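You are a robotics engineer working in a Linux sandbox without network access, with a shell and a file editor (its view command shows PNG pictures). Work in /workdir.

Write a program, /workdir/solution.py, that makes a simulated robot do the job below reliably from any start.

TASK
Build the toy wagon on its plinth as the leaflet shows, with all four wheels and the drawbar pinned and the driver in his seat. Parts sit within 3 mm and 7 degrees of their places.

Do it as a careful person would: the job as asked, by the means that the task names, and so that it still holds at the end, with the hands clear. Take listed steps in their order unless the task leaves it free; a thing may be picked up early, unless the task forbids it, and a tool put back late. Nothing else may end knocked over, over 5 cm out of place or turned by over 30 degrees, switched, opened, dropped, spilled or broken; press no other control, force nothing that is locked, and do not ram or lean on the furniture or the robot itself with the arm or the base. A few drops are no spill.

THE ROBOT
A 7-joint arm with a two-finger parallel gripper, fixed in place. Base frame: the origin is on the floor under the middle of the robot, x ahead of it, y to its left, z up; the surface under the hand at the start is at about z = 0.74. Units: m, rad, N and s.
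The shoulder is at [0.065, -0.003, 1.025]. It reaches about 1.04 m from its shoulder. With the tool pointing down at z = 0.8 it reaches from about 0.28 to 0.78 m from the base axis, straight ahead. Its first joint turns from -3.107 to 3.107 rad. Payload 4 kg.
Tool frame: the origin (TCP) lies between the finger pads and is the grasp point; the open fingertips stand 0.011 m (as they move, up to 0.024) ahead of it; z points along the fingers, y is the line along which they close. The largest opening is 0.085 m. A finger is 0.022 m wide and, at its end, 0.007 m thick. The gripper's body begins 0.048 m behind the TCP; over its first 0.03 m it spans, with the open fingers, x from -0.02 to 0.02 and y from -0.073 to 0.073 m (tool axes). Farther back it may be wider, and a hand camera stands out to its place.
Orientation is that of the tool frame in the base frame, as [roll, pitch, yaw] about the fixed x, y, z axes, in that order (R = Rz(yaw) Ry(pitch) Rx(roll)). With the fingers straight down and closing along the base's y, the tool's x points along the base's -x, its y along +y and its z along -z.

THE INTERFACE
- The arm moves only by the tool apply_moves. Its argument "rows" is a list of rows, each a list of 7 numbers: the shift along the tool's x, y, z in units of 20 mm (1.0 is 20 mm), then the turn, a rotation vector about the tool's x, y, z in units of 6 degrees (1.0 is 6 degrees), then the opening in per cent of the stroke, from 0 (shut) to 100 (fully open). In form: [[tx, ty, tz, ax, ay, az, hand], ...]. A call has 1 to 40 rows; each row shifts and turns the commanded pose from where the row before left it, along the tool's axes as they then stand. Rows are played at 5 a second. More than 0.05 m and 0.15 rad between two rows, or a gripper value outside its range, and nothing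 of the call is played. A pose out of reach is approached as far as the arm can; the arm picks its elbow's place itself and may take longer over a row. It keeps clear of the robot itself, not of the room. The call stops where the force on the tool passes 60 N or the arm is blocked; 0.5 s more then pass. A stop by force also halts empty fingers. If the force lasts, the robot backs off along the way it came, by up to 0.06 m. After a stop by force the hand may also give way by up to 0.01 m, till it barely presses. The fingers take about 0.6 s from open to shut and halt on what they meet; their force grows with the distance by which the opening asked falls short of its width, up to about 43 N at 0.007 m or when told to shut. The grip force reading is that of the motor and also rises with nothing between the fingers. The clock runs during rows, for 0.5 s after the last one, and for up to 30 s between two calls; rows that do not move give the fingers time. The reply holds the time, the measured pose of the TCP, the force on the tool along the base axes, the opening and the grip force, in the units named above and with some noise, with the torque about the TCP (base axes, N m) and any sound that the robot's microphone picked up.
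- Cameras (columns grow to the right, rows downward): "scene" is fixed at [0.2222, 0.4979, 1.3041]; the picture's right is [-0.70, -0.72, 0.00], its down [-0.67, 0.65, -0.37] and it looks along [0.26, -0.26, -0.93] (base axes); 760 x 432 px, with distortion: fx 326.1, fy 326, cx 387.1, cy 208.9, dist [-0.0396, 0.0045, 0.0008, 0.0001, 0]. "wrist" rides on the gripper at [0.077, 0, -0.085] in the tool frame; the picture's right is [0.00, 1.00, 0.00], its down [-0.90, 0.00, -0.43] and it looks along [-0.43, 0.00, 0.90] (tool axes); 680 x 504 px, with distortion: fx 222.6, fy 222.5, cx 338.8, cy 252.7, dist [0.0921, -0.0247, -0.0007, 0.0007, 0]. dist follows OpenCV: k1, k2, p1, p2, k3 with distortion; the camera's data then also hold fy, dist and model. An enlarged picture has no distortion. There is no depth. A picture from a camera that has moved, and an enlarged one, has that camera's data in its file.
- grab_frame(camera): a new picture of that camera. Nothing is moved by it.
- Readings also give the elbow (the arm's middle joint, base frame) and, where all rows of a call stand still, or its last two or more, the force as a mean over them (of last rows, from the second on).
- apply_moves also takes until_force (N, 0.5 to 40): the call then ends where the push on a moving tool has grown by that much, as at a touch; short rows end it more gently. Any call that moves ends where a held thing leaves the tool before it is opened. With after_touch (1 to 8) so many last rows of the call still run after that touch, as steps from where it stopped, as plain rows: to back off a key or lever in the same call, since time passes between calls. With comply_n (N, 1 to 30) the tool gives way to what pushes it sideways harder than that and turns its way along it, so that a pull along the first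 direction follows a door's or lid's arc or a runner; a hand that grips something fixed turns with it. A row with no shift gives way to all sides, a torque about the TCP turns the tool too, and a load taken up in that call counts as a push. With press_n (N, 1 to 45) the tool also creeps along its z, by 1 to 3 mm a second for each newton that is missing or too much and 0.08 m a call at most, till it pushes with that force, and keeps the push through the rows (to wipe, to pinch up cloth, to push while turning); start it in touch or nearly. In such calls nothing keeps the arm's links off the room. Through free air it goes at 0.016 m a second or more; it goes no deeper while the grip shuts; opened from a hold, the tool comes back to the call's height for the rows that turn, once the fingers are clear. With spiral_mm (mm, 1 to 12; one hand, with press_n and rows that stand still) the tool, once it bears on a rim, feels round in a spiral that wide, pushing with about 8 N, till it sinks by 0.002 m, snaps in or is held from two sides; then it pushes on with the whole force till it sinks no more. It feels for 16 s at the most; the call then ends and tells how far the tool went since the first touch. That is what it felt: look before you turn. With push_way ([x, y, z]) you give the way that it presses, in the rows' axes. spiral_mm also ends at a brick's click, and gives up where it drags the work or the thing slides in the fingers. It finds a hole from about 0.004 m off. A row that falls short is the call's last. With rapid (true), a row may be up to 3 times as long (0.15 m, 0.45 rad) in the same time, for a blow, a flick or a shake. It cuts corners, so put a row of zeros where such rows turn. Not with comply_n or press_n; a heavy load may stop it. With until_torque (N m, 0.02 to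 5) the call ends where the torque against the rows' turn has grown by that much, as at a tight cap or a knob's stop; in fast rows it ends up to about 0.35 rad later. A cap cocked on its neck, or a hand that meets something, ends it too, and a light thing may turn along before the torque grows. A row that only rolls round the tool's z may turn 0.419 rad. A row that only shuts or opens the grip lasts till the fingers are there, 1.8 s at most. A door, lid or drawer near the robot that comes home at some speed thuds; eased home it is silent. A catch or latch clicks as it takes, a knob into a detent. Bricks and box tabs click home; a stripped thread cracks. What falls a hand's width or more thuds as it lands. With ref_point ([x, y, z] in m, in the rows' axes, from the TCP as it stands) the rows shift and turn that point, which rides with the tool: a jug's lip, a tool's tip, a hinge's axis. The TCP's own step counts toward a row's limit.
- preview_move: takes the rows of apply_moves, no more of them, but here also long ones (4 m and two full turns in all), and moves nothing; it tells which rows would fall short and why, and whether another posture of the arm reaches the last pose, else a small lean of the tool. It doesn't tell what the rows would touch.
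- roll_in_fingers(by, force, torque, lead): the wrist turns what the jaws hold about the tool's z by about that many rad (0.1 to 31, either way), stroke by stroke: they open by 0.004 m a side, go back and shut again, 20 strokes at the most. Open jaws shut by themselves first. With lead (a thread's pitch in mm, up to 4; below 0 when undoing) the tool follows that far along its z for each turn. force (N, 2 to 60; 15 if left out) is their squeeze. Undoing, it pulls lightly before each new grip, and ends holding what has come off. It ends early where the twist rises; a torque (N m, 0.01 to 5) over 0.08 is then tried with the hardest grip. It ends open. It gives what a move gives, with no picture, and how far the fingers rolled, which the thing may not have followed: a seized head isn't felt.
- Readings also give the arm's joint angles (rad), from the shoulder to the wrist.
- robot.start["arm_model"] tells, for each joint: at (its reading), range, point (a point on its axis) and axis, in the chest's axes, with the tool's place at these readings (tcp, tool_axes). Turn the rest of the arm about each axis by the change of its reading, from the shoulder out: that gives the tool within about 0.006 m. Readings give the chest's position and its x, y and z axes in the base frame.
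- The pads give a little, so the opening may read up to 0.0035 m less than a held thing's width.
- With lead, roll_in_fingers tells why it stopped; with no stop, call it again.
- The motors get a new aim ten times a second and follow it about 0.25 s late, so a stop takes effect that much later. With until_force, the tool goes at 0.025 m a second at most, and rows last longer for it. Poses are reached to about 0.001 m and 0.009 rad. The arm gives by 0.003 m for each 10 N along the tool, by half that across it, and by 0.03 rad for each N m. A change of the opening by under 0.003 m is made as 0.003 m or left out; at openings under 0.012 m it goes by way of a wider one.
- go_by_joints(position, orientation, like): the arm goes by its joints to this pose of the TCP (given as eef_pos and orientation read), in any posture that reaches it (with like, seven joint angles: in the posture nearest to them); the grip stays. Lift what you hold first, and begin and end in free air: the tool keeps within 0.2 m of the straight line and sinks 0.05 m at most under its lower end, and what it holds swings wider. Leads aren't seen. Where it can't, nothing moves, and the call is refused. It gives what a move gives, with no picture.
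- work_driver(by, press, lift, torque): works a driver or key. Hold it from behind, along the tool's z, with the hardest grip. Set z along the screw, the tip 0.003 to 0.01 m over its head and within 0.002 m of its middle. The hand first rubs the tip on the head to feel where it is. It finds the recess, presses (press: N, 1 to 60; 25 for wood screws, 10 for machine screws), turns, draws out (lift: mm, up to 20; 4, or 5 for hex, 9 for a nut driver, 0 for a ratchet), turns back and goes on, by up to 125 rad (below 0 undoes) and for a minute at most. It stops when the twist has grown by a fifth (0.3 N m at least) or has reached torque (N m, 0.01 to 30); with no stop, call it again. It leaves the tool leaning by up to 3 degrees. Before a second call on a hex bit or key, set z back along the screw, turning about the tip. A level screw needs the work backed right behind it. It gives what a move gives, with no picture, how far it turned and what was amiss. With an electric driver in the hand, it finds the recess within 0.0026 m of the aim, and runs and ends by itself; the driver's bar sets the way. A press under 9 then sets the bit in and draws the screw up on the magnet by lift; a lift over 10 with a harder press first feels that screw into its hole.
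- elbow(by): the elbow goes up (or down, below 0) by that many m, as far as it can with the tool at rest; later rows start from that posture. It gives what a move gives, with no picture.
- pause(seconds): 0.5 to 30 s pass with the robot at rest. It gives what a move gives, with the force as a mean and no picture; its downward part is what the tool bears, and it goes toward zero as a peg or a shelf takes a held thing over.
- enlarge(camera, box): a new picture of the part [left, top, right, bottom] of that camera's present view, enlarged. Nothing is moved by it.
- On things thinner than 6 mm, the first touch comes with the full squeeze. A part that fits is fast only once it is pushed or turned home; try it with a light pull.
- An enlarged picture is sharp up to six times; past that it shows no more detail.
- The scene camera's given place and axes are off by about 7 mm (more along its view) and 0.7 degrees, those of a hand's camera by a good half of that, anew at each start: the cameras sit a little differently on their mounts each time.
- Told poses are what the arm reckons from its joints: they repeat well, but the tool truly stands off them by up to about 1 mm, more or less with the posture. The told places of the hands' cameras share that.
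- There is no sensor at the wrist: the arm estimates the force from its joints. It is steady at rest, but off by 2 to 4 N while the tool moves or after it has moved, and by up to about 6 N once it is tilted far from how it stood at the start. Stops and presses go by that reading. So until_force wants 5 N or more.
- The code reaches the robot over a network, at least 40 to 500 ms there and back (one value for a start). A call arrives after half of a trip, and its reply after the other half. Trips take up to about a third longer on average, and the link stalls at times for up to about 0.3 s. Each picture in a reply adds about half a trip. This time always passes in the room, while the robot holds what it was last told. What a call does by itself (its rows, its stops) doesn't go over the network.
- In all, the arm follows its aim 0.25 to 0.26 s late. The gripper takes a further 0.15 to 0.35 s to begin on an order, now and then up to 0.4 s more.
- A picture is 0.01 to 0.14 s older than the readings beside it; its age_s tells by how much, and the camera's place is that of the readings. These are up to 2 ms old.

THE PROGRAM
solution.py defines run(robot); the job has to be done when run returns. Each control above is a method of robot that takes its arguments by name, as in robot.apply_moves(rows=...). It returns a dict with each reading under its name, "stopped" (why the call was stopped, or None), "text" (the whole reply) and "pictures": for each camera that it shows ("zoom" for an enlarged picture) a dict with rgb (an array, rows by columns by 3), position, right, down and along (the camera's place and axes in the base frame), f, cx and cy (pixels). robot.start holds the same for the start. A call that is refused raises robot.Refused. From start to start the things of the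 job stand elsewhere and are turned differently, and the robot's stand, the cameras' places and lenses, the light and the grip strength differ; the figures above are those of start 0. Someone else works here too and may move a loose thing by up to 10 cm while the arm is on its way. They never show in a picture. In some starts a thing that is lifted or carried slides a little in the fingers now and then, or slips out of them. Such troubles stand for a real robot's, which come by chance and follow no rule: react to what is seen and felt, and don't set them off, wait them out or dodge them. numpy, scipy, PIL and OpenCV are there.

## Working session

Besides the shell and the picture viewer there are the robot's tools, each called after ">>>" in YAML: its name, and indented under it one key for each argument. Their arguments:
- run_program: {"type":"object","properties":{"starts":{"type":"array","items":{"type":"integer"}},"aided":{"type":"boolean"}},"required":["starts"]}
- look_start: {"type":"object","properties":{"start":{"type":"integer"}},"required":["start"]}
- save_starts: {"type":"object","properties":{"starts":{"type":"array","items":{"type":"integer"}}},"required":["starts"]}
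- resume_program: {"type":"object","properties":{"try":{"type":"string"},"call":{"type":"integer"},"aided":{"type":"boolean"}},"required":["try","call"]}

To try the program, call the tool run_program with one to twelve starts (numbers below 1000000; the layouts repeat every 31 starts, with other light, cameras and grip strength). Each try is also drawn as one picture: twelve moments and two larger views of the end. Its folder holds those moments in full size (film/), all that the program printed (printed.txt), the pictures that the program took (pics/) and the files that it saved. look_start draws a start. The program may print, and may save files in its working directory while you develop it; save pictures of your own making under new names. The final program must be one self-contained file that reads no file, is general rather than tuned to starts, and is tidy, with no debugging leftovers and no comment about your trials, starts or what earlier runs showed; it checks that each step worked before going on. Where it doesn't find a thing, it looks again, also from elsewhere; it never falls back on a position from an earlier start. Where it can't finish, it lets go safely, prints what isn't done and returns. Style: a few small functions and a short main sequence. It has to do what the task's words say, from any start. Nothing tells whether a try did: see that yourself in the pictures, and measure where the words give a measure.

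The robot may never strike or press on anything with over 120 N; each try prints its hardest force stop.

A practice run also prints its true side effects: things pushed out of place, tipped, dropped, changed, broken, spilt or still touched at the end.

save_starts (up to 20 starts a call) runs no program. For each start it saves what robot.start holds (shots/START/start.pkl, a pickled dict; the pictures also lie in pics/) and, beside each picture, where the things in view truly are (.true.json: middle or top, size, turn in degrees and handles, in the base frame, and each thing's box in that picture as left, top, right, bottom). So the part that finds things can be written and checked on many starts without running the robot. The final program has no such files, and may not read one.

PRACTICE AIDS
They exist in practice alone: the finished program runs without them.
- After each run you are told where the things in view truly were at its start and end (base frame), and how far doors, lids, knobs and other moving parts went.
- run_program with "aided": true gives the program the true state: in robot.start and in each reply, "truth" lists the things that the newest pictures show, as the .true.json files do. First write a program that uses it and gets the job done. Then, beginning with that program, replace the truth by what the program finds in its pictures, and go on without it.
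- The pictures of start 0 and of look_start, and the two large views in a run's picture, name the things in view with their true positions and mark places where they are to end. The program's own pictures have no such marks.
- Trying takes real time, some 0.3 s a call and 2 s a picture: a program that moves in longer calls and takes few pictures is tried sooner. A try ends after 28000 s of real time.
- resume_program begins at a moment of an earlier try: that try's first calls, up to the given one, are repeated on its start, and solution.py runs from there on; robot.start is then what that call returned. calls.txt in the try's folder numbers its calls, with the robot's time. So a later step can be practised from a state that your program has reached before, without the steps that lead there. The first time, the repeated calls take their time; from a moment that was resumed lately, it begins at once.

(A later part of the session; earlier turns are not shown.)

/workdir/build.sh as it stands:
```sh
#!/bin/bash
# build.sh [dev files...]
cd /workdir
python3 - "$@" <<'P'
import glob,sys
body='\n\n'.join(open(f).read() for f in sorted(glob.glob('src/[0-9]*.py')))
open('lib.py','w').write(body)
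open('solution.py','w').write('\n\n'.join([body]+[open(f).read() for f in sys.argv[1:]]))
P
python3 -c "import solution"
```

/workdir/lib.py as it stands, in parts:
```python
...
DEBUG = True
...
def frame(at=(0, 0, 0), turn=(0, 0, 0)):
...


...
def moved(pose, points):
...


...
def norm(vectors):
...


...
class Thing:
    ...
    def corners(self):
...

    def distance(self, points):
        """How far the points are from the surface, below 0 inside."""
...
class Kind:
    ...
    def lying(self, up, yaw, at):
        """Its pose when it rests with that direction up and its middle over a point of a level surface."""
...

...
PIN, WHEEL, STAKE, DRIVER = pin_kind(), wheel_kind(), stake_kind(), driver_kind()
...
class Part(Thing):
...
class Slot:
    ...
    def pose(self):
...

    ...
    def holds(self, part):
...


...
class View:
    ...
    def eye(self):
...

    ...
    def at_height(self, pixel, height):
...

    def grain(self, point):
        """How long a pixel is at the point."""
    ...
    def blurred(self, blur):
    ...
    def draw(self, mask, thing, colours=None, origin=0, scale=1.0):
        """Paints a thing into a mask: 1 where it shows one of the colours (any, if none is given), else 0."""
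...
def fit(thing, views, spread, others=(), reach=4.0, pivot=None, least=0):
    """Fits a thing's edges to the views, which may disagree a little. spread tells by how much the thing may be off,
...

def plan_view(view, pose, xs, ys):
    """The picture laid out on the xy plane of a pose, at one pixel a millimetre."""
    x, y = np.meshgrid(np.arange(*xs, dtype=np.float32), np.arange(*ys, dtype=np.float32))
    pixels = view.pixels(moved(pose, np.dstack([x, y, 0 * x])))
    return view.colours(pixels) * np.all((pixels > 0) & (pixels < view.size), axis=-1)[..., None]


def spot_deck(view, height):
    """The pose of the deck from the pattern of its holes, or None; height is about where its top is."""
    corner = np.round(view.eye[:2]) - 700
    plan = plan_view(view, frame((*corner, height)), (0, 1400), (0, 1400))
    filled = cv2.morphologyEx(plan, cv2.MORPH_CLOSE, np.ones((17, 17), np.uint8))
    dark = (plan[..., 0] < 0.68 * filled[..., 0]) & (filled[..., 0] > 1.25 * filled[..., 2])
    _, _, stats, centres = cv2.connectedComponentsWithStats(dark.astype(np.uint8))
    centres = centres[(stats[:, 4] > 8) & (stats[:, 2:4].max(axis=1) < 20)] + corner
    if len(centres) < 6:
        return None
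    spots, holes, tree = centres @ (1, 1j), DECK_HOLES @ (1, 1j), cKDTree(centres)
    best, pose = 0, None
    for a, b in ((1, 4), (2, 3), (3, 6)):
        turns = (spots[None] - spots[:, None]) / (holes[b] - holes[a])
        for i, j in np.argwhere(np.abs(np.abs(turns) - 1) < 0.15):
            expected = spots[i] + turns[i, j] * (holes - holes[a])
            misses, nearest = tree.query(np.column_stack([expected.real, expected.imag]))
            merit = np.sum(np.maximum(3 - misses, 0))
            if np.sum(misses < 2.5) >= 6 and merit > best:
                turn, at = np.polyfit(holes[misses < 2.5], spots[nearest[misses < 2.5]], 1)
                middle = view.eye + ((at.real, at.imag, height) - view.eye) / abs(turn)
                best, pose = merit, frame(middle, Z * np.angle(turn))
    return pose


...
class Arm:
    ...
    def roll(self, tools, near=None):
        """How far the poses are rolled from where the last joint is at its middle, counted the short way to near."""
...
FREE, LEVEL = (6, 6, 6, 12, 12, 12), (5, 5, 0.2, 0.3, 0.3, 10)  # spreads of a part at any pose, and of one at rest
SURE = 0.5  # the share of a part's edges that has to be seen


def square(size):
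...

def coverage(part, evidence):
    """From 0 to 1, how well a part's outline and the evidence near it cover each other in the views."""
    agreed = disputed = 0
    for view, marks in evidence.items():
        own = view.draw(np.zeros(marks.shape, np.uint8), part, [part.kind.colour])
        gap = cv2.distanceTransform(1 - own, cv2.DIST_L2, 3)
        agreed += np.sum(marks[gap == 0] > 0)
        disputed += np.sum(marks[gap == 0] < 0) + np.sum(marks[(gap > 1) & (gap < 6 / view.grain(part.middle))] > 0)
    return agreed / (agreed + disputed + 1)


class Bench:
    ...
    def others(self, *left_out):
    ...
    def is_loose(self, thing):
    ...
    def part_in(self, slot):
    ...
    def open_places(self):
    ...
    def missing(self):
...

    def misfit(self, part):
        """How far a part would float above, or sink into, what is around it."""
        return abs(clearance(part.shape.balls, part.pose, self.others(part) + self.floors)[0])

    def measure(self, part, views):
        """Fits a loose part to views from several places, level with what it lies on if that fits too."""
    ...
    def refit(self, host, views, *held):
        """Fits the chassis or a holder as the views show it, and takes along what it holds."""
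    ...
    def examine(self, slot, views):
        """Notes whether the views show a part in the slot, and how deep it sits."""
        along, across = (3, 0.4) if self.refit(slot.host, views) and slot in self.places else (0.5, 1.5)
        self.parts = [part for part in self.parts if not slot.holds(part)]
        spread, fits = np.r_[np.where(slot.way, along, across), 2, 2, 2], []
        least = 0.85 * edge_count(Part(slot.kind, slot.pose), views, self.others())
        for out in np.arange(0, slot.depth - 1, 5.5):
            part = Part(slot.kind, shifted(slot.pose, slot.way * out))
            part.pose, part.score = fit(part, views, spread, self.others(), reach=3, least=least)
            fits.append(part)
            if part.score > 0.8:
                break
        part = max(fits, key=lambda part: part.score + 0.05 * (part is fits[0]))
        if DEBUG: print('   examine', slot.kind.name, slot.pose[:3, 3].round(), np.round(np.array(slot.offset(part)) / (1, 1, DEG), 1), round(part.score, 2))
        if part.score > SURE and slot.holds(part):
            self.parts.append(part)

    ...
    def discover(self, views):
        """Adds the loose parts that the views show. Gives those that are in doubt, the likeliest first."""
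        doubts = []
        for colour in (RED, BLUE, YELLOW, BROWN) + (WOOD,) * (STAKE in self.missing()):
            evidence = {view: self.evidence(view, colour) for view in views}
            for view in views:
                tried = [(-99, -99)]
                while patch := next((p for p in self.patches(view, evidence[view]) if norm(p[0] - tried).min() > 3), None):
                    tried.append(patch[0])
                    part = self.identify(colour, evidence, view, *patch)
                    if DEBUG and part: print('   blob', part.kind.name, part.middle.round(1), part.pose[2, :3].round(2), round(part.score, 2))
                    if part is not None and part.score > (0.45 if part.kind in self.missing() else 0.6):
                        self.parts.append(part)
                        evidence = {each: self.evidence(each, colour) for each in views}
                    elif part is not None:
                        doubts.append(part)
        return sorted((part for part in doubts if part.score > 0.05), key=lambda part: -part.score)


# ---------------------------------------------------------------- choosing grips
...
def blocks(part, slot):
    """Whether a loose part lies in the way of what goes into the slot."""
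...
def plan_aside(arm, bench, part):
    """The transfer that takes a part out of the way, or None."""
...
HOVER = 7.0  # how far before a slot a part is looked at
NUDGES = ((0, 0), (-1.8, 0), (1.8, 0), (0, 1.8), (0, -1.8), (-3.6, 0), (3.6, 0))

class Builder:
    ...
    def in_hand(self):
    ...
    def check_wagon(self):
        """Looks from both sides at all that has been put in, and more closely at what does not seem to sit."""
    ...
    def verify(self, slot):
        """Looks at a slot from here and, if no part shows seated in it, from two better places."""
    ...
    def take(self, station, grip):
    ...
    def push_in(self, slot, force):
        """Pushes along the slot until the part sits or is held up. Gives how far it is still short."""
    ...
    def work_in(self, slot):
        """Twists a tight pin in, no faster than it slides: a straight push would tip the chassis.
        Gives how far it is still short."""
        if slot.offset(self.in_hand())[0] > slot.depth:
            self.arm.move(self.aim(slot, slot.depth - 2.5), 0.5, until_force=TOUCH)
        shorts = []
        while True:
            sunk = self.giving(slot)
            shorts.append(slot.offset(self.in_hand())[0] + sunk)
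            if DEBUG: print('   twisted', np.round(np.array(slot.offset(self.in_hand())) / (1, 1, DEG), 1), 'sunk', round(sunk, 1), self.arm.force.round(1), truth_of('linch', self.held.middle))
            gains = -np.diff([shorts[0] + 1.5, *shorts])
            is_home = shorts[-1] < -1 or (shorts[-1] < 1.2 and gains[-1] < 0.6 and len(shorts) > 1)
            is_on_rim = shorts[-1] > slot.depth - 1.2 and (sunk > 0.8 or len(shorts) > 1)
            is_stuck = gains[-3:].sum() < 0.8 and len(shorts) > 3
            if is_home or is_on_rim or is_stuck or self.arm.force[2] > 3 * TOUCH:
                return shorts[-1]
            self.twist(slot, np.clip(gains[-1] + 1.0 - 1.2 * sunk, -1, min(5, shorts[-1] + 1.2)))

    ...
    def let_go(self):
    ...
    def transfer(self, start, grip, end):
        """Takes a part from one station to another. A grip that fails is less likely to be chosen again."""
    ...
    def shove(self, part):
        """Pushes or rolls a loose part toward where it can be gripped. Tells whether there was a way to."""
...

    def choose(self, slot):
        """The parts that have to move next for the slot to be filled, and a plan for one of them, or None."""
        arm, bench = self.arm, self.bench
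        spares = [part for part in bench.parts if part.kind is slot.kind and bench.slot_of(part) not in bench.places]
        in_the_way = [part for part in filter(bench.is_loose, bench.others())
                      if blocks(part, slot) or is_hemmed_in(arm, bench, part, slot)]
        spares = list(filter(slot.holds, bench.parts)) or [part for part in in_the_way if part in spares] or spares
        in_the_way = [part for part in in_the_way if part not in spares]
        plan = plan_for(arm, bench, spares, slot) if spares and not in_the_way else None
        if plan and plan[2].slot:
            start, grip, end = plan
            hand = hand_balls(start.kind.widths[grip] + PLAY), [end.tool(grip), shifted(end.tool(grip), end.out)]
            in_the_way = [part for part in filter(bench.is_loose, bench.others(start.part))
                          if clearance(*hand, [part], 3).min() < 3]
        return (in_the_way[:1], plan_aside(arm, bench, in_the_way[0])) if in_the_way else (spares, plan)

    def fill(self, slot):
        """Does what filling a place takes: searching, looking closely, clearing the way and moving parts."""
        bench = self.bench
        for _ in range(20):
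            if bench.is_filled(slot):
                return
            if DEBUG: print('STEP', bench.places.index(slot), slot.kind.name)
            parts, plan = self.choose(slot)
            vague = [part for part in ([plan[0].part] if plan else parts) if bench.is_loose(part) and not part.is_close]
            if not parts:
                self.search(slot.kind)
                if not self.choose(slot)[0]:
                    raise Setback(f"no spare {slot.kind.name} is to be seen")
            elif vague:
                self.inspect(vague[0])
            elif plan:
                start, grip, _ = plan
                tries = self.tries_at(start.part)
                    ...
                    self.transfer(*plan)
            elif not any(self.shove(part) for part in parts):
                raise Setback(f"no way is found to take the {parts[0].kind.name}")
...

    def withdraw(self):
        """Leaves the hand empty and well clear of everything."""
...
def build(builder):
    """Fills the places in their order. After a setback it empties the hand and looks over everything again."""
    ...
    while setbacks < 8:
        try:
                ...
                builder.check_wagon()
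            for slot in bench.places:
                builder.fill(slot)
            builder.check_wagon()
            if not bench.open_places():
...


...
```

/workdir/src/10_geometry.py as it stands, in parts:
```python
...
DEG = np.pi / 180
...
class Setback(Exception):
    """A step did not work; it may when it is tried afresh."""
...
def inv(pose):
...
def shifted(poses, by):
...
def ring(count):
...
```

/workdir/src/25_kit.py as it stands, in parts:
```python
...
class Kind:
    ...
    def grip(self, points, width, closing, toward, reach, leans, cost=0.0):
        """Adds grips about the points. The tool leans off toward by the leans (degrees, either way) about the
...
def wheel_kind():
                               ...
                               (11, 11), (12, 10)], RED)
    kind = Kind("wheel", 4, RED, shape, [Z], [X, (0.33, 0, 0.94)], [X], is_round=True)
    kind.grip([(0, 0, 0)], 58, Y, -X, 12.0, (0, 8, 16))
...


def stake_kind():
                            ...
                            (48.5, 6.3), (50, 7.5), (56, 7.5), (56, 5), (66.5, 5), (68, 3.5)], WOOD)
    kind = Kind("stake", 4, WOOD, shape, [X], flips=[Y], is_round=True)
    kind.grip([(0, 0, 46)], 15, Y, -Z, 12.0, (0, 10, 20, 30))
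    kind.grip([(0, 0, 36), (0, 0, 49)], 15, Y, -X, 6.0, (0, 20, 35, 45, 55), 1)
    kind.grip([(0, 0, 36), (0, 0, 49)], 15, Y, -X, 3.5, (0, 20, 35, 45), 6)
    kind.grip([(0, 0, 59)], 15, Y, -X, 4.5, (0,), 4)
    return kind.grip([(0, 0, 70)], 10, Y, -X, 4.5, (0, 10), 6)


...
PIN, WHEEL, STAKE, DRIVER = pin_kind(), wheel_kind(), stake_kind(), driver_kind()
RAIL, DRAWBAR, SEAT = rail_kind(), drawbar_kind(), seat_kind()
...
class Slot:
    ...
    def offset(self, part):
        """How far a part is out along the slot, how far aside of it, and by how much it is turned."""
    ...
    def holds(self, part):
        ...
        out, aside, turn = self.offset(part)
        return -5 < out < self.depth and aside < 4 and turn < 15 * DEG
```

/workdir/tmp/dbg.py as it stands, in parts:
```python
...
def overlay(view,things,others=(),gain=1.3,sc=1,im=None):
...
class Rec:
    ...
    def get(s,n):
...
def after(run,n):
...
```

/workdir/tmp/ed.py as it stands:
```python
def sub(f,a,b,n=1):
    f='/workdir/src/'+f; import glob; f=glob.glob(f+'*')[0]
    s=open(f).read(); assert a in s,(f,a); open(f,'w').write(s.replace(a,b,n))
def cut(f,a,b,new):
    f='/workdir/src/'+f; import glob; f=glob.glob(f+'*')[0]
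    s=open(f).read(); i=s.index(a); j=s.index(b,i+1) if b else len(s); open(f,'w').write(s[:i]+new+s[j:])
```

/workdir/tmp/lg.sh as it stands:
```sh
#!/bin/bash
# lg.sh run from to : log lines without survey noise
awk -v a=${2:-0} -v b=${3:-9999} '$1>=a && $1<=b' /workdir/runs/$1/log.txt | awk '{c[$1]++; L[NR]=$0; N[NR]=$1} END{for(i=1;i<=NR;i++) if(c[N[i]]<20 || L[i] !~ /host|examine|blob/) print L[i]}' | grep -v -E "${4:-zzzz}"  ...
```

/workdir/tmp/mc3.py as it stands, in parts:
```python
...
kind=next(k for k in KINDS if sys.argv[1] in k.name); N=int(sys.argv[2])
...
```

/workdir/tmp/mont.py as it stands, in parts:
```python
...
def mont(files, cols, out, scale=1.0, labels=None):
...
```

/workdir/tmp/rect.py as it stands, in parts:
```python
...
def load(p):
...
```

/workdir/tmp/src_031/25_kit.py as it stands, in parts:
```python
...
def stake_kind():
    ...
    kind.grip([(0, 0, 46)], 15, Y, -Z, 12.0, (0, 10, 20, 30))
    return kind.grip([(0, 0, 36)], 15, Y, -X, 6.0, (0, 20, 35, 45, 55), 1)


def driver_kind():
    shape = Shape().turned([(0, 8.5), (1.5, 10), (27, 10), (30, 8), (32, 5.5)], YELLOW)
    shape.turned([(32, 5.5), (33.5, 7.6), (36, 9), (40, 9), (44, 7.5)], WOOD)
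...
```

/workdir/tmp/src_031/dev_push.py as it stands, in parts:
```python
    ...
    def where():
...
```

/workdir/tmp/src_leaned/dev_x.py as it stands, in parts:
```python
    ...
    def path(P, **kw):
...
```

```bash
cd /workdir; export OMP_NUM_THREADS=1; python - <<'E'
import sys; sys.path.insert(0,'tmp')
from ed import *
sub('25','[X], flips=[Y], is_round=True)','[X], is_round=True)')
sub('25','''    kind.grip([(0, 0, 36), (0, 0, 49)], 15, Y, -X, 6.0, (0, 20, 35, 45, 55), 1)
    kind.grip([(0, 0, 36), (0, 0, 49)], 15, Y, -X, 3.5, (0, 20, 35, 45), 6)
    kind.grip([(0, 0, 59)], 15, Y, -X, 4.5, (0,), 4)
    return kind.grip([(0, 0, 70)], 10, Y, -X, 4.5, (0, 10), 6)
''','''    kind.grip([(0, 0, 36)], 15, Y, -X, 6.0, (0, 20, 35, 45, 55), 1)
    kind.grip([(0, 0, 18), (0, 0, 50)], 15, Y, -X, 5.0, (0, 20, 35, 45, 55), 3)
    kind.grip([(0, 0, 9), (0, 0, 59)], 15, Y, -X, 4.5, (0,), 4)
    return kind.grip([(0, 0, -2), (0, 0, 70)], 10, Y, -X, 4.5, (0, 10), 6)
''')
E
./build.sh; cd tmp; for k in stake ; do timeout 250 python mc3.py $k 300 | cut -c1-600; done;  timeout 250 python mc3.py linch 400 | cut -c1-700;  python t8.py 16 109 12 31012 3
```

```text
stake direct 0.94 shoved 0.01 risky 0.0 none 0.05 34s
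1:(11,88,69,-56,161) 51:(11,-103,15,-56,-99) 111:(11,-95,-15,-56,56) 122:(13,-153,3,-56,-104) 141:(11,104,-5,-56,-114) 146:(13,-80,-74,-56,-57) 157:(10,-110,-29,-56,-169) 173:(13,-91,-26,-56,105) 187:(12,-107,21,-56,-70) 196:(11,-166,26,-56,-151) 221:(11,-132,0,-56,-72) 230:(12,-48,-74,-56,177) 257:(13,55,81,-56,157) 272:(10,-93,35,-56,68) 275:(10,41,71,-56,-165)
linchpin direct 0.9 shoved 0.04 risky 0.0 none 0.06 56s
1:(6,88,68,-56,161) 51:(6,-79,11,-58,-99) 66:(9,-33,-68,-56,44) 122:(9,-80,-16,-58,-104) 129:(7,-92,-13,-58,141) 141:(6,104,-5,-58,-114) 150:(7,79,91,-58,-59) 166:(9,-150,278,-58,-96) 188:(6,92,59,-56,-32) 192:(8,-12,-64,-56,49) 230:(7,-48,-74,-56,177) 257:(8,50,71,-58,157) 272:(4,-85,32,-56,68) 275:(5,43,65,-58,-165) 281:(7,-75,-45,-58,149) 313:(5,-66,-85,-58,-35) 325:(4,-84,63,-56,49) 331:(4,-107,6,-58,-69) 340:(4,-43,-65,-58,60) 360:(9,-125,25,-58,-38) 372:(7,-1,56,-58,-162) 376:(6,-64,-81,-58,-146) 384:(5,105,68,-58,122) 386:(6,-74,64,-58,66)
16 22 9s (missing linchpin); (missing linchpin); SHOVE side rail [  45. -410.] by [-64.  64.] z [ 0.4 -0.4 -0.8] 1s
109 24 10s SHOVE side rail [  45. -410.] by [-64.  64.] z [ 0.4 -0.4 -0.8] 1s; (missing seat); (missing driver)
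12 24 8s (missing linchpin); (missing driver)
31012 25 9s (missing seat); (missing driver)
3 24 8s (missing seat); (missing driver)
```

```bash
cd /workdir/tmp; export OMP_NUM_THREADS=1; python - <<'E'
from dbg import *
import re
for run in [f'031_start{s}' for s in (17,13,14,15,24,3,7,11,23,8,2)]+[f'026_start{s}' for s in (12,19,27,30,1)]:
    R=Rec(run); log=open(R.dir+'/log.txt').read()
    n=[int(m) for m in re.findall(r'(\d+) +examine stake \[ *8',log)][0]
    v,B=R.get(n); b=after(run,n).bench; p=b.part_in(b.places[10])
    rgb=v.blurred(1.0); lg=np.log(rgb+5); z=lambda:np.zeros(rgb.shape[:2],np.uint8)
    ms=cv2.erode(v.draw(z(),p),square(5))>0; oth=z()
    for t in b.parts+[v.fingers]: v.draw(oth,t)
    md=(v.draw(z(),b.floors[0])>0)&(cv2.dilate(oth,square(9))==0)
    out=[]
    for w in ([1,-2,1],[1,-1,0]):
        r=lg@np.float32(w); m=np.median(r[md]); out.append((round(float(m),2),(100*(np.percentile(r[md],[2,10,90])-m)).round(),(100*(np.percentile(r[ms],[10,50,90])-m)).round()))
    print(run[9:],*[x for o in out for x in o])
E
```

```text
Traceback (most recent call last):
  File "<stdin>", line 8, in <module>
  File "/workdir/lib.py", line 547, in draw
    pieces = [(moved(inv(self.camera) @ thing.pose, corners), own) for corners, own in thing.shape.hulls]
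                                                                                       ^^^^^^^^^^^
AttributeError: 'NoneType' object has no attribute 'shape'
```

```bash
cd /workdir/tmp; export OMP_NUM_THREADS=1; python - <<'E'
from dbg import *
import re
for run in [f'031_start{s}' for s in (17,13,14,15,24,3,7,11,23,8,2)]+[f'026_start{s}' for s in (12,19,27,30,1)]:
    R=Rec(run); log=open(R.dir+'/log.txt').read()
    n=[int(m) for m in re.findall(r'(\d+) +examine stake \[ *8\d\. +-2',log)][0]
    v,B=R.get(n); b=after(run,n).bench; p=b.part_in(b.places[11])
    if p is None: continue
    rgb=v.blurred(1.0); lg=np.log(rgb+5); z=lambda:np.zeros(rgb.shape[:2],np.uint8)
    ms=cv2.erode(v.draw(z(),p),square(5))>0; oth=z()
    for t in b.parts+[v.fingers]: v.draw(oth,t)
    md=(v.draw(z(),b.floors[0])>0)&(cv2.dilate(oth,square(9))==0)
    out=[]
    for w in ([1,-2,1],[1,-1,0]):
        r=lg@np.float32(w); m=np.median(r[md]); out.append((round(float(m),2),(100*(np.percentile(r[md],[2,10,90])-m)).round(),(100*(np.percentile(r[ms],[10,50,90])-m)).round()))
    print(run[9:],*[x for o in out for x in o])
E
```

```text
17 -0.05 [-2. -1.  1.] [-7. -5. -2.] 0.22 [-2. -1.  1.] [-9. -0.  4.]
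13 -0.04 [-4. -2.  2.] [-11.  -8.  -5.] 0.26 [-3. -2.  2.] [-11.  -2.   3.]
14 -0.05 [-3. -2.  2.] [-7. -4. -1.] 0.24 [-2. -1.  1.] [-10.  -2.   5.]
15 -0.05 [-3. -2.  2.] [-8. -5. -3.] 0.25 [-3. -2.  2.] [-11.  -8.  -5.]
24 -0.01 [-4. -2.  1.] [-11.  -8.  -6.] 0.26 [-3. -2.  2.] [-11.  -3.   3.]
3 -0.05 [-3. -2.  1.] [-8. -6. -3.] 0.26 [-2. -1.  2.] [-13.  -9.  -5.]
7 -0.05 [-2. -2.  2.] [-8. -6. -4.] 0.25 [-3. -2.  2.] [-12.  -9.  -5.]
11 -0.04 [-3. -2.  2.] [-9. -6. -3.] 0.27 [-3. -2.  2.] [-11.  -1.   4.]
23 -0.05 [-2. -1.  1.] [-6. -4. -1.] 0.22 [-2. -1.  2.] [-8. -1.  4.]
8 -0.04 [-2. -1.  1.] [-7. -5. -3.] 0.22 [-4. -2.  1.] [-9. -0.  6.]
2 -0.03 [-3. -2.  1.] [-8. -5. -1.] 0.24 [-3. -1.  1.] [-10.  -3.   4.]
12 -0.05 [-3. -2.  2.] [-7. -6. -4.] 0.24 [-3. -2.  2.] [-11.  -8.  -5.]
19 -0.05 [-2. -1.  2.] [-6. -3. -1.] 0.23 [-3. -1.  2.] [-9. -2.  5.]
27 -0.05 [-5. -3.  2.] [-7. -4. -2.] 0.29 [-3. -2.  2.] [-12.  -9.  -5.]
30 -0.06 [-2. -2.  2.] [-6. -4. -3.] 0.23 [-2. -2.  3.] [-11.  -8.  -5.]
1 -0.03 [-3. -2.  2.] [-7. -4. -2.] 0.29 [-2. -1.  2.] [-13.  -7.  -2.]
```

```bash
cd /workdir/tmp; export OMP_NUM_THREADS=1; python - <<'E'
from dbg import *
ims=[];L=[]
for run,n in (('034_start8',617),('034_start8',645),('031_start8',644),('031_start13',17)):
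    R=Rec(run); n=min(R.S,key=lambda m:abs(m-n)); v,B=R.get(n); g=(v.eye[2]+30)/v.f; rgb=v.blurred(1.0)
    k=int(45/g)|1; bg=cv2.medianBlur(np.clip(rgb,0,255).astype(np.uint8),min(k,255)).astype(np.float32)
    d=np.log(rgb+5)-np.log(bg+5)
    e=np.maximum(-(d@np.float32([1,-1.5,.5]))/0.04,-d[...,0]/0.2)
    ims+= [np.clip(v.rgb[...,::-1]*1.1,0,255).astype(np.uint8), cv2.applyColorMap(np.clip(-(d@np.float32([1,-1.5,.5]))/0.04*128,0,255).astype(np.uint8),cv2.COLORMAP_JET), cv2.applyColorMap(np.clip(e*128,0,255).astype(np.uint8),cv2.COLORMAP_JET)]; L+=[str(n),'hue','both']
mont(ims,3,'/workdir/tmp/a.png',0.55,L)
E
```

```text
(no output)
```

View /workdir/tmp/a.png

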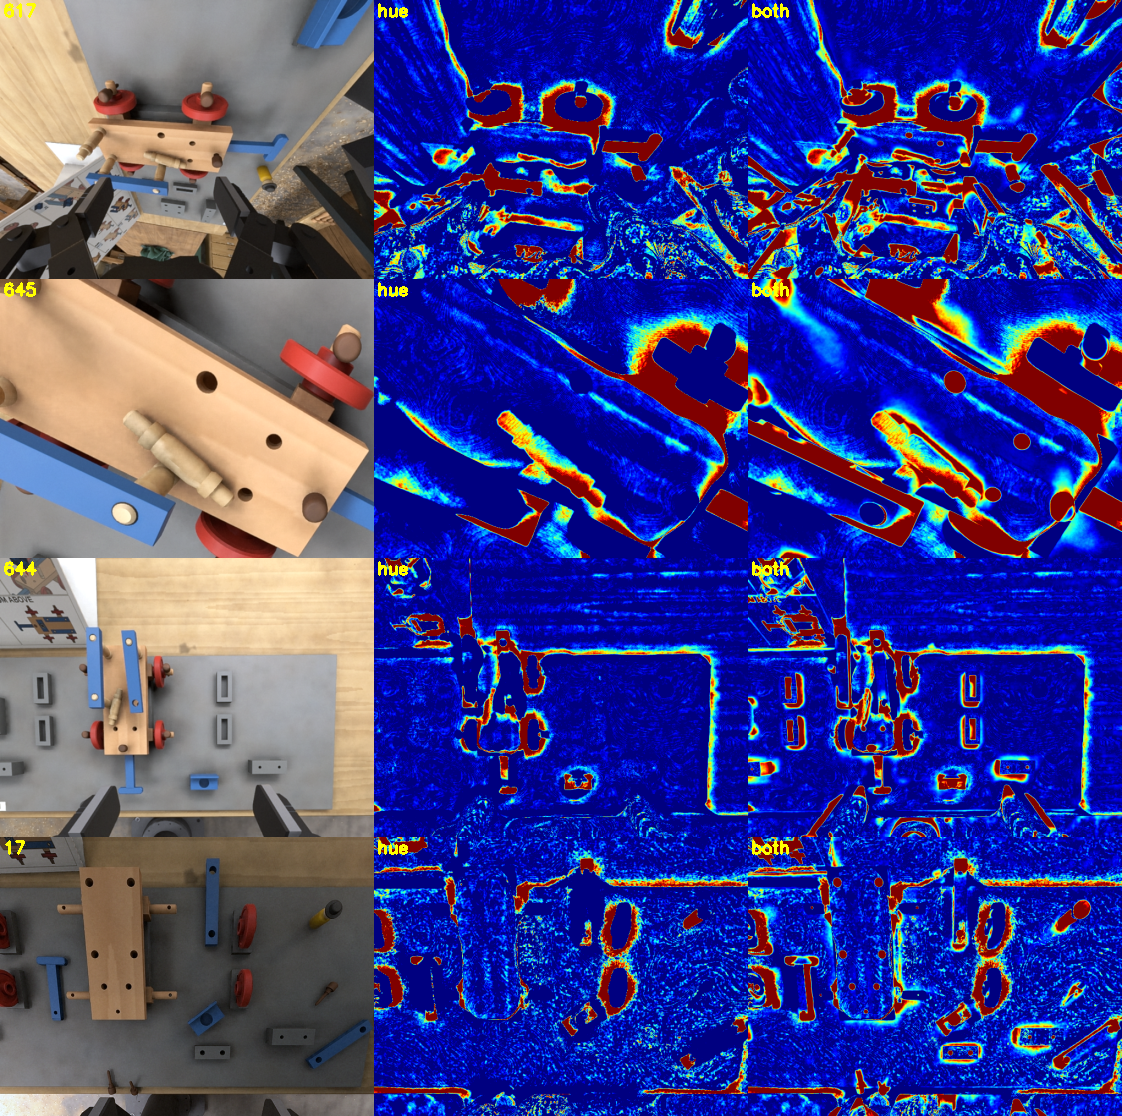

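```bash
cd /workdir; export OMP_NUM_THREADS=1; grep -n "plan_view" src/*.py | cut -c1-160; python - <<'E'
import sys; sys.path.insert(0,'tmp')
from ed import *
cut('30','def plan_view(','def spot_deck','''def plan_view(view, picture, pose, size):
    """A view's picture laid out on the xy plane of a pose, from its origin on, at one pixel a millimetre."""
    y, x = np.indices((size, size))
    pixels = view.pixels(moved(pose, np.dstack([x, y, 0 * x])))
    return cv2.remap(picture, pixels.astype(np.float32), None, cv2.INTER_LINEAR)


''')
sub('30','plan_view(view, frame((*corner, height)), (0, 1400), (0, 1400))','plan_view(view, view.blurred(0.7), frame((*corner, height)), 1400)')
sub('50','def coverage(','''def edge_guesses(view, is_bare, level):
    """The lying stakes whose outlines have most edges under them, where the view shows bare wood at that level."""
    logs, trials = np.where(is_bare[..., None], np.log(view.blurred(1.0) + 5), np.nan), []
    middle = view.at_height(view.size / 2, level + 7.5)
    half = int(min(view.size[0] * view.grain(middle) / 2, 260))
    for yaw in np.radians(range(0, 180, 6)):
        plane = frame(middle, Z * yaw) @ frame((-half, -half, 0))
        across, along = (np.minimum(np.nan_to_num(norm(slope)), 0.08)
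                         for slope in np.gradient(plan_view(view, logs, plane, 2 * half), axis=(0, 1)))
        sides, steps = cv2.blur(across, (44, 3)), cv2.blur(along, (3, 10))
        merits = np.minimum(np.roll(sides, 8, axis=0), np.roll(sides, -8, axis=0))
        merits *= np.median([np.roll(steps, at, axis=1) for at in (-34, -22, 22, 34)], axis=0)
        _, merit, _, spot = cv2.minMaxLoc(merits)
        trials.append((merit, Part(STAKE, STAKE.lying(X, yaw, moved(plane, (*spot, -7.5))))))
    return [part for merit, part in sorted(trials, key=lambda trial: -trial[0])[:3] if merit > 5e-4]


def coverage(''')
sub('50','''                    elif part is not None:
                        doubts.append(part)
''','''                    elif part is not None:
                        doubts.append(part)
        if STAKE in self.missing() and (part := self.stake_on_wood(views)):
            (self.parts if part.score > SURE else doubts).append(part)
''')
sub('50','    def misfit(','''    def stake_on_wood(self, views):
        """The likeliest stake on the deck or the bench, where it does not stand out in colour."""
        (deck, board, bench), parts = self.floors, []
        for view, (floor, cover) in product(views, ((deck, []), (bench, [board, self.chassis]))):
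            bare = view.draw(np.zeros(view.rgb.shape[:2], np.uint8), floor)
            for thing in (view.fingers, *cover, *self.others(self.chassis)):
                if thing.corners[:, 2].max() > floor.pose[2, 3] + 5:
                    view.draw(bare, thing, ())
            parts += edge_guesses(view, cv2.erode(bare, square(3 + view.f / 90)) > 0, floor.pose[2, 3])
        for part in parts:
            part.score = self.measure(part, views) / (1 + (self.misfit(part) / 3) ** 4)
            if DEBUG: print('   wood', part.middle.round(1), part.pose[:3, 2].round(2), round(part.score, 2))
        return max(parts, key=lambda part: part.score, default=None)

    def misfit(''')
E
./build.sh; cd tmp; sed -i 's/^    return \[part for merit, part in sorted(trials, key=lambda trial: -trial\[0\])\[:3\]/    print("   m",round(1e4*max(t[0] for t in trials),1))\n&/' ../lib.py; python - <<'E'
from dbg import *
for run,ns in (('034_start8',(643,645)),('034_start8',(615,617)),('031_start8',(640,642,644,646)),('031_start13',(15,17,19,21))):
    R=Rec(run); V=[R.get(min(R.S,key=lambda m:abs(m-n))) for n in ns]; b=V[-1][1].bench; V=[v[0] for v in V]
    if run=='031_start13': b=after(run,min(R.S,key=lambda m:abs(m-22))).bench
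    b.parts=[p for p in b.parts if not b.places[13].holds(p)]
    t=time.time(); b.stake_on_wood(V); print(run,ns,round(time.time()-t,1))
E
```

```text
src/30_vision.py:191:def plan_view(view, pose, xs, ys):
src/30_vision.py:201:    plan = plan_view(view, frame((*corner, height)), (0, 1400), (0, 1400))
   m 29.8
   m 0.0
   m 30.0
   m 0.0
   wood [-13.7  14.    7.4] [ 0.96 -0.27  0.  ] 0.83
   wood [-13.7  14.    7.4] [ 0.96 -0.27  0.  ] 0.84
   wood [-13.7  14.    7.4] [ 0.96 -0.27  0.  ] 0.84
   wood [-22.    8.6   2.4] [ 0.95 -0.3   0.11] 0.01
   wood [-22.9   8.9   1.8] [ 0.93 -0.32  0.16] 0.01
   wood [-15.1   9.7   7.4] [-1.   0.1 -0. ] 0.37
034_start8 (643, 645) 1.5
   m 24.6
   m 1.8
   m 38.1
   m 3.8
   wood [-21.9  20.9   7.3] [ 0.99 -0.11  0.  ] 0.22
   wood [-22.2  20.3   5.8] [ 0.98 -0.16  0.13] 0.08
   wood [-14.1  23.9   7.3] [-1.  0. -0.] 0.01
   wood [-21.2   6.4   7.2] [ 1.   -0.06  0.  ] 0.32
   wood [-21.8   3.1   1.6] [ 0.98 -0.16 -0.12] 0.01
   wood [-21.3   9.8   8.3] [ 0.98 -0.16 -0.12] 0.4
034_start8 (615, 617) 4.3
   m 8.7
   m 2.3
   m 18.2
   m 9.8
   m 35.2
   m 4.1
   m 8.2
   m 2.6
   wood [-17.9  32.9   7.4] [-0.87 -0.5   0.  ] 0.07
   wood [-30.8   7.8   7.4] [ 0.57 -0.82 -0.  ] 0.28
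   wood [-21.2   9.4   7.4] [ 0.77 -0.64 -0.  ] 0.34
   wood [-44.4  10.4   7.4] [-0.23 -0.97 -0.  ] 0.38
   wood [-41.5   3.7   7.4] [-0.39 -0.92  0.  ] 0.45
   wood [-44.4  10.4   7.4] [-0.22 -0.97 -0.  ] 0.36
   wood [ 153.2 -110.7  -70.6] [-0.72 -0.68 -0.16] 0.01
   wood [ 150.  -108.1  -67.6] [-0.66 -0.75  0.  ] 0.17
   wood [ 150.2 -109.3  -67.7] [-0.66 -0.75 -0.  ] 0.18
   wood [-18.    1.8   6.1] [ 0.76 -0.63 -0.16] 0.04
   wood [-24.5   1.8   7.4] [ 0.96 -0.27  0.  ] 0.43
   wood [-21.8   1.2   7.4] [ 0.54 -0.84 -0.  ] 0.31
   wood [-37.9 -13.4   5.2] [ 0.82 -0.55 -0.14] 0.02
   wood [  6.9 -38.1   2.3] [ 0.7  -0.68  0.23] 0.0
   wood [ 4.8 -7.3  2.7] [-0.65 -0.72  0.24] 0.0
031_start8 (640, 642, 644, 646) 10.3
   m 0.0
   m 6.3
   m 8.0
   m 6.8
   m 7.1
   m 7.9
   m 0.0
   m 6.0
   wood [  20.6 -482.2  -68.9] [-0.91 -0.27  0.33] 0.0
   wood [-227.6 -464.5  -64.5] [-0.87 -0.48  0.13] 0.29
   wood [  24.1 -465.4  -72.6] [-0.89 -0.44 -0.15] 0.0
   wood [-33.1  15.8   7.5] [-0.98 -0.18 -0.  ] 0.18
   wood [-27.5 -10.5   5.9] [ 0.7  -0.69  0.19] 0.01
   wood [-21.7  17.8   1.5] [-1.    0.08  0.01] 0.01
   wood [149.9 -97.3 -67.5] [-0.9  -0.43  0.  ] 0.19
   wood [152.  -96.3 -67.6] [-0.89 -0.46 -0.  ] 0.15
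   wood [ 148.9 -118.3  -67.1] [-0.99 -0.1  -0.14] 0.16
   wood [-34.4  -4.8   7.4] [ 0.77 -0.64 -0.  ] 0.2
   wood [-38.5  21.9  13.1] [-0.97 -0.19 -0.14] 0.11
   wood [-39.1  22.1  12.7] [-0.94 -0.3   0.14] 0.14
   wood [ 148.9 -120.   -67.1] [ 0.99 -0.    0.11] 0.19
   wood [ 155.1 -122.   -73. ] [ 0.99 -0.08 -0.13] 0.0
   wood [ 148.4 -118.3  -66.2] [-0.99 -0.05 -0.1 ] 0.22
   wood [ 81.6 453.8 -55.6] [-1.    0.03 -0.  ] 0.01
   wood [ 84.6 455.7 -61.8] [ 0.99 -0.08  0.11] 0.12
031_start13 (15, 17, 19, 21) 8.8
```

```bash
cd /workdir; export OMP_NUM_THREADS=1; python - <<'E'
import sys; sys.path.insert(0,'tmp')
from ed import *
sub('50','merit > 5e-4','merit > 0.001')
sub('50','(self.parts if part.score > SURE else doubts)','(self.parts if part.score > 0.6 else doubts)')
sub('50','''        for out in np.arange(0, slot.depth - 1, 5.5):
            part = Part(slot.kind, shifted(slot.pose, slot.way * out))
''','''        poses = [shifted(slot.pose, slot.way * out) for out in np.arange(0, slot.depth - 1, 5.5)]
        if slot.kind is STAKE and slot in self.places:
            poses += [slot.pose @ frame(Z * out, way * lean * DEG) for out, lean in COCKED for way in ring(10)]
        for pose in poses:
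            part = Part(slot.kind, pose)
''')
sub('50','''            if part.score > 0.8:
''','''            if part.score > 0.8 or (len(fits) > 5 and fits[0].score > SURE):
''')
sub('50','''SURE = 0.5  # the share of a part's edges that has to be seen
''','''SURE = 0.5  # the share of a part's edges that has to be seen
COCKED = ((7, 11), (9, 21))  # how far out of its hole a stake may stick, and its lean there in degrees
''')
sub('25','aside < 4 and turn < 15 * DEG','aside < 4 and turn < (28 if self.kind is STAKE else 15) * DEG')
sub('70','NUDGES = ((0, 0), (-1.8, 0), (1.8, 0), (0, 1.8), (0, -1.8), (-3.6, 0), (3.6, 0))','NUDGES = ((0, 0), (-1.6, 0), (1.6, 0), (0, 1.5), (0, -1.5), (-3.2, 0), (3.2, 0))')
E
./build.sh; cd tmp; ./lg.sh 023_start6 622 645 'host|loose|stopped'; python - <<'E'
from dbg import *
d=pickle.load(open('/workdir/runs/023_start6/states.pkl','rb'))
R=Rec('023_start6')
for n in (605,619):
    R.S[n].setdefault('joints',np.zeros(7)); v,B=R.get(n); b=B.bench
    if B.held: b.parts.append(B.held)
    t=time.time(); b.examine(b.places[13],[v]); print(time.time()-t)
R=Rec('034_start8'); V=[R.get(n) for n in (619,621)]; b=V[0][1].bench;  b.examine(b.places[13],[v[0] for v in V])
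V=[R.get(n) for n in (615,617)]; b=V[0][1].bench; t=time.time(); b.examine(b.places[13],[v[0] for v in V]); print(time.time()-t)
E
```

```text
 622 pushed [14.6 1.2 0.4] of 12 [-0.9 -0.1 3.9]
 624 in hand [-0.2 -0. -0.3] [-0.4 -0.5 -0.1] 0.99 1
 627 pushed [2.4 0.2 0.6] of 12 [-2.6 -0.2 6.9]
 628 pushed [0.3 0.6 0.4] of 12 [-2.3 -0.3 7.6]
 632 examine side rail [38. -29. 49.] [0.6 0.9 0.2] 0.9
 632 STEP 16 seat
 632 route 13.1 [([-90, -384, -53], 9, [-51, -1, -0])]
 636 blob seat [-90.2 -383.9 -42.2] [0.01 0. 1. ] 0.91
 636 STEP 16 seat
 636 route 13.1 [([-90, -384, -53], 9, [-51, -1, -0])]
 638 track seat [-89.9 -384.4 -42.4] 0.98
 642 shut 56.1 of 56 [0.6 -0.1 0. ] [-0.1 -0.5 1.2]
   host [ 0.2 -0.5  0.1] -0.07 0.96
   examine stake [ -8. -28. -12.] [13.   1.8 16.6] 0.85
0.44628477096557617
   host [ 0.5 -0.4  0. ] -0.06 1.0
   examine stake [ -8. -28. -12.] [0. 0. 0.] 0.0
0.2039186954498291
   host [-0.3 -0.1 -0. ] -0.11 0.97
   examine stake [ -8. -28. -12.] [1.9 4.7 8. ] 0.19
   host [-0.1 -0.3 -0. ] -0.06 0.94
   examine stake [ -8. -28. -12.] [ 6.5  0.5 20.9] 0.24
1.8385450839996338
```

```bash
cd /workdir; export OMP_NUM_THREADS=1; grep -h "twisted" runs/031_start{17,3,24,7,11,13,14,15,23,8,2}/log.txt | sed -E 's/.*twisted \[ *//; s/\].*//' | awk '{print int($2*2)/2}' | sort -n | uniq -c | tr '\n' ';'; python - <<'E'
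import sys; sys.path.insert(0,'tmp')
from ed import *
sub('70','''        spares = list(filter(slot.holds''','''        in_the_way += [part for part in bench.parts if (part.kind, slot.kind) == (RAIL, STAKE) and blocks(part, slot)]
        spares = list(filter(slot.holds''')
sub('70','''    def choose(self''','''    def uncover(self, part):
        """Takes the last thing off the deck that stands near a part. Tells whether there was one to take."""
        placed = [self.bench.part_in(slot) for slot in self.bench.places if slot.kind in (STAKE, RAIL, SEAT, DRIVER)]
        near = [other for other in placed if other not in (None, part)
                and other.distance(part.corners * (1, 1, 0) + other.middle * Z).min() < 45]
        plan = near and plan_aside(self.arm, self.bench, near[-1])
        if plan:
            self.transfer(*plan)
        return bool(plan)

    def choose(self''')
sub('70','elif not any(self.shove(part) for part in parts):','elif not any(map(self.shove, parts)) and not any(map(self.uncover, parts)):')
sub('70','''            for slot in bench.places:
                builder.fill(slot)
''','''            for slot in bench.open_places():
                if slot.kind is RAIL:
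                    builder.check_wagon()
                if slot in bench.open_places()[1:]:
                    raise Setback(f"the {bench.open_places()[0].kind.name} has left its place")
                builder.fill(slot)
''')
sub('70','''            is_stuck = gains''','''            is_stuck = gains''')
sub('70','''            gains = -np.diff''','''            if slot.offset(self.in_hand())[1] > 3 and shorts[-1] > slot.depth / 2:
                return slot.depth
            gains = -np.diff''')
E
cat > src/dev_x.py <<'E'
RESUME=('031_start8',607)
def EXPERIMENT(B):
    slot=B.bench.places[14]
    B.push_in(slot,8); B.let_go(); B.verify(slot); build(B); B.withdraw(); print('END',len(B.bench.open_places()))
E
./build.sh src/dev_log.py src/dev_x.py
```

```text
    186 0;    270 0.5;     81 1;      8 1.5;
```

>>> resume_program:
  try: "031_start8"
  call: 607
  aided: true

```text
start 8: the program ran to its end; ended at 1856 s after 216 calls; force stops 0; side effects: none; picture: runs/035_start8/film.png
truly, at the start (base frame, m): wooden linchpin middle [0.285, 0.734, 0.759], turned 44.0 degrees; wooden linchpin middle [0.273, 0.554, 0.759], turned -80.0 degrees; wooden linchpin middle [0.639, 0.066, 0.759], turned -107.0 degrees; wooden linchpin middle [0.676, 0.092, 0.759], turned 110.0 degrees; wagon wheel middle [0.323, 0.526, 0.783], turned 42.0 degrees; wagon wheel middle [0.39, 0.586, 0.783], turned 42.0 degrees; wagon wheel middle [0.584, 0.236, 0.783], turned 42.0 degrees; wagon wheel middle [0.651, 0.296, 0.783], turned 42.0 degrees; turned stake middle [0.231, 0.645, 0.789], turned -48.0 degrees; turned stake middle [0.265, 0.675, 0.789], turned -48.0 degrees; turned stake middle [0.261, 0.612, 0.789], turned -48.0 degrees; turned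 stake middle [0.295, 0.642, 0.789], turned -48.0 degrees; side rail middle [0.516, 0.298, 0.757], turned 125.0 degrees; side rail middle [0.8, 0.172, 0.757], turned 63.0 degrees; drawbar middle [0.228, 0.442, 0.757], turned 64.0 degrees; wagon seat middle [0.328, 0.298, 0.773], turned -67.0 degrees
truly, at the end (base frame, m): wooden linchpin middle [0.426, 0.356, 0.812], turned 41.0 degrees; wooden linchpin middle [0.486, 0.514, 0.79], turned 99.0 degrees; wooden linchpin middle [0.59, 0.399, 0.79], turned 77.0 degrees; wooden linchpin middle [0.394, 0.431, 0.79], turned 55.0 degrees; wooden linchpin middle [0.498, 0.316, 0.79], turned 119.0 degrees; wagon wheel middle [0.405, 0.419, 0.787], turned -138.0 degrees; wagon wheel middle [0.498, 0.501, 0.787], turned -138.0 degrees; wagon wheel middle [0.486, 0.328, 0.787], turned -138.0 degrees; wagon wheel middle [0.579, 0.411, 0.787], turned 43.0 degrees; turned stake middle [0.467, 0.43, 0.837], turned -83.0 degrees; turned stake middle [0.505, 0.389, 0.837], turned 10.0 degrees; turned stake middle [0.572, 0.449, 0.837], turned -40.0 degrees; turned stake middle [0.534, 0.49, 0.837], turned -85.0 degrees; side rail middle [0.501, 0.46, 0.864], turned -48.0 degrees; side rail middle [0.538, 0.419, 0.864], turned 132.0 degrees; drawbar middle [0.397, 0.33, 0.792], turned -48.0 degrees
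629:Setback: the stake has left its place | 823:END 0 | 216 calls 470s cpu 124s
```

```bash
cd /workdir; tmp/lg.sh 035_start8 613 830 'host|loose|track|examine|wood|blob|in hand|stopped' | cut -c1-130
```

```text
 629 Setback: the stake has left its place
 661 STEP 13 stake
 666 STEP 13 stake
 704 route 31.4 [([-47, 23, 7], 76, [-187, 189, -56]), ([-187, 189, -56], 19, [-8, -28, -12])]
 704 STEP 13 stake
 704 route 31.4 [([-47, 23, 7], 76, [-187, 189, -56]), ([-187, 189, -56], 19, [-8, -28, -12])]
 708 STEP 13 stake
 708 route 31.4 [([-46, 23, 7], 76, [-187, 189, -56]), ([-187, 189, -56], 19, [-8, -28, -12])]
 714 shut 9.6 of 10 [0.2 -0.1 -0.3] [0.7 -0.1 1.9]
 721 STEP 13 stake
 721 route 17.3 [([-187, 189, -56], 19, [-8, -28, -12])]
 725 STEP 13 stake
 725 route 17 [([-153, 130, -56], 16, [-8, -28, -12])]
 731 shut 14.9 of 15 [-0.1 0.1 -0.2] [1.6 0.6 1.8]
 739 pushed [-0.6 0.2 0.2] of 12 [-1.7 -0.8 2.1]
 748 STEP 15 side rail
 748 route 13.7 [([67, -391, -58], 5, [37, -28, 49])]
 753 STEP 15 side rail
 753 route 13.6 [([67, -387, -58], 5, [37, -28, 49])]
 760 shut 19.9 of 20 [0.3 0. -0.4] [1. -0.5 3.1]
 767 pushed [0.7 0.3 0.3] of 12 [0.6 1.1 2.9]
 771 STEP 16 seat
 771 route 11.4 [([-161, -150, -50], 9, [-52, -0, 0])]
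 777 shut 55.9 of 56 [0. 0. -0.5] [0.6 -0.2 0.3]
 785 pushed [8.5 0.2 0.5] of 10 [-0.3 -0.2 1.6]
 787 pushed [8.1 0.3 0.1] of 10 [0.3 0.9 2.2]
 793 pushed [-0.4 0.5 0.4] of 10 [0.3 0. 2.4]
 797 STEP 17 driver
 797 route 11.8 [([-204, 88, -63], 6, [-53, -0, 9])]
 801 STEP 17 driver
 801 route 11.8 [([-204, 88, -63], 6, [-53, -0, 9])]
 807 shut 23.5 of 24 [0.3 0.6 -0.1] [1.7 -0.7 1.1]
 814 pushed [-0.2 0.4 0.1] of 9 [0.5 -0.2 2.8]
 823 END 0
```

```bash
cd /workdir; tmp/lg.sh 035_start8 661 666 'host|loose|examine' | cut -c1-100 | tail -12; cd tmp; export OMP_NUM_THREADS=1; python - <<'E'
from dbg import *
import re
lib.DEBUG=False
A=[]
for run in [f'031_start{s}' for s in (17,13,14,15,24,3,7,11,23)]+['035_start8']:
    R=Rec(run); log=open(R.dir+'/log.txt').read()
    n=[int(m) for m in re.findall(r'(\d+) +examine wheel',log)][-1]; ns=[m for m in R.S if m<=n][-2:]
    V=[R.get(m) for m in ns]; b=V[-1][1].bench; V=[v[0] for v in V]; b.refit(b.chassis,V); row=[]
    for s in b.places[8:]:
        p=b.part_in(s); q=Part(s.kind,s.pose); pose,sc=fit(q,V,(3,3,3,3,3,3),b.others(p),2); row.append(moved(inv(b.chassis.pose),pose[:3,3])-s.local[:3,3])
    A.append(row)
A=np.array(A)
for s,m,d in zip(b.places[8:],np.median(A,0),A.std(0)): print(s.kind.name,m,d)
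E
```

```text
 661 track side rail [67.2 -391.6 -57.9] 0.8
 661 track driver [-204.2 88. -36.7] 0.94
 661 STEP 13 stake
 666 blob stake [117. 103.6 -55.7] [1. -0.04 0. ] 0.15
 666 blob stake [117. 92.5 -57.9] [1. 0. -0.06] 0.19
 666 STEP 13 stake
drawbar [ 0.58  0.33 -0.13] [0.16 0.26 0.26]
linchpin [-0.21 -0.07  0.23] [0.21 0.28 0.24]
stake [ 0.02  0.36 -0.08] [0.27 0.37 0.34]
stake [ 0.57 -0.24  0.1 ] [0.28 0.31 0.2 ]
stake [-0.13 -0.6   0.03] [0.56 1.65 0.17]
stake [ 0.2  -0.23  0.01] [0.23 0.39 0.13]
side rail [0.4  0.03 0.67] [0.31 0.37 0.19]
side rail [0.2  0.08 0.6 ] [0.42 0.42 0.16]
seat [ 0.33 -0.19 -0.04] [0.16 0.29 0.21]
driver [ 0.71 -0.22  0.15] [0.28 0.48 0.17]
```

```bash
cd /workdir; tmp/lg.sh 035_start8 629 704 'host|loose|examine|track' | awk '$NF>0.45' | cut -c1-100 | tail -12; cd tmp; export OMP_NUM_THREADS=1; python - <<'E'
from dbg import *
R=Rec('035_start8'); ns=[n for n in R.S if 661<n<=666]; V=[R.get(n) for n in ns]; b=V[0][1].bench
print([(p.kind.name,p.middle.round()) for p in b.parts if b.is_loose(p)])
mont([overlay(v[0],b.parts,b.others()) for v in V],2,'/workdir/tmp/a.png',0.7,list(map(str,ns)))
E
```

```text
 629 blob stake [112.5 131.4 -55.6] [1. 0.03 -0. ] 0.47
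 629 blob stake [111.1 73.1 -52. ] [0.99 -0.01 0.16] 0.46
 629 Setback: the stake has left its place
 641 wood [-23.2 17.6 7.4] [0.95 -0.31 -0. ] 0.52
 661 STEP 13 stake
 666 STEP 13 stake
 678 wood [-22.9 17. 7.4] [0.95 -0.3 -0. ] 0.48
 678 wood [-22.8 16.7 7.4] [0.96 -0.27 0. ] 0.59
 704 wood [-13.8 13.6 7.4] [0.96 -0.27 0. ] 0.88
 704 wood [-28.8 18.1 7.4] [0.96 -0.28 -0. ] 0.5
 704 wood [-29.6 18.5 7.3] [0.95 -0.3 -0. ] 0.49
 704 STEP 13 stake
[('side rail', array([  67., -392.,  -58.])), ('driver', array([-204.,   88.,  -37.])), ('stake', array([112., 131., -56.]))]
```

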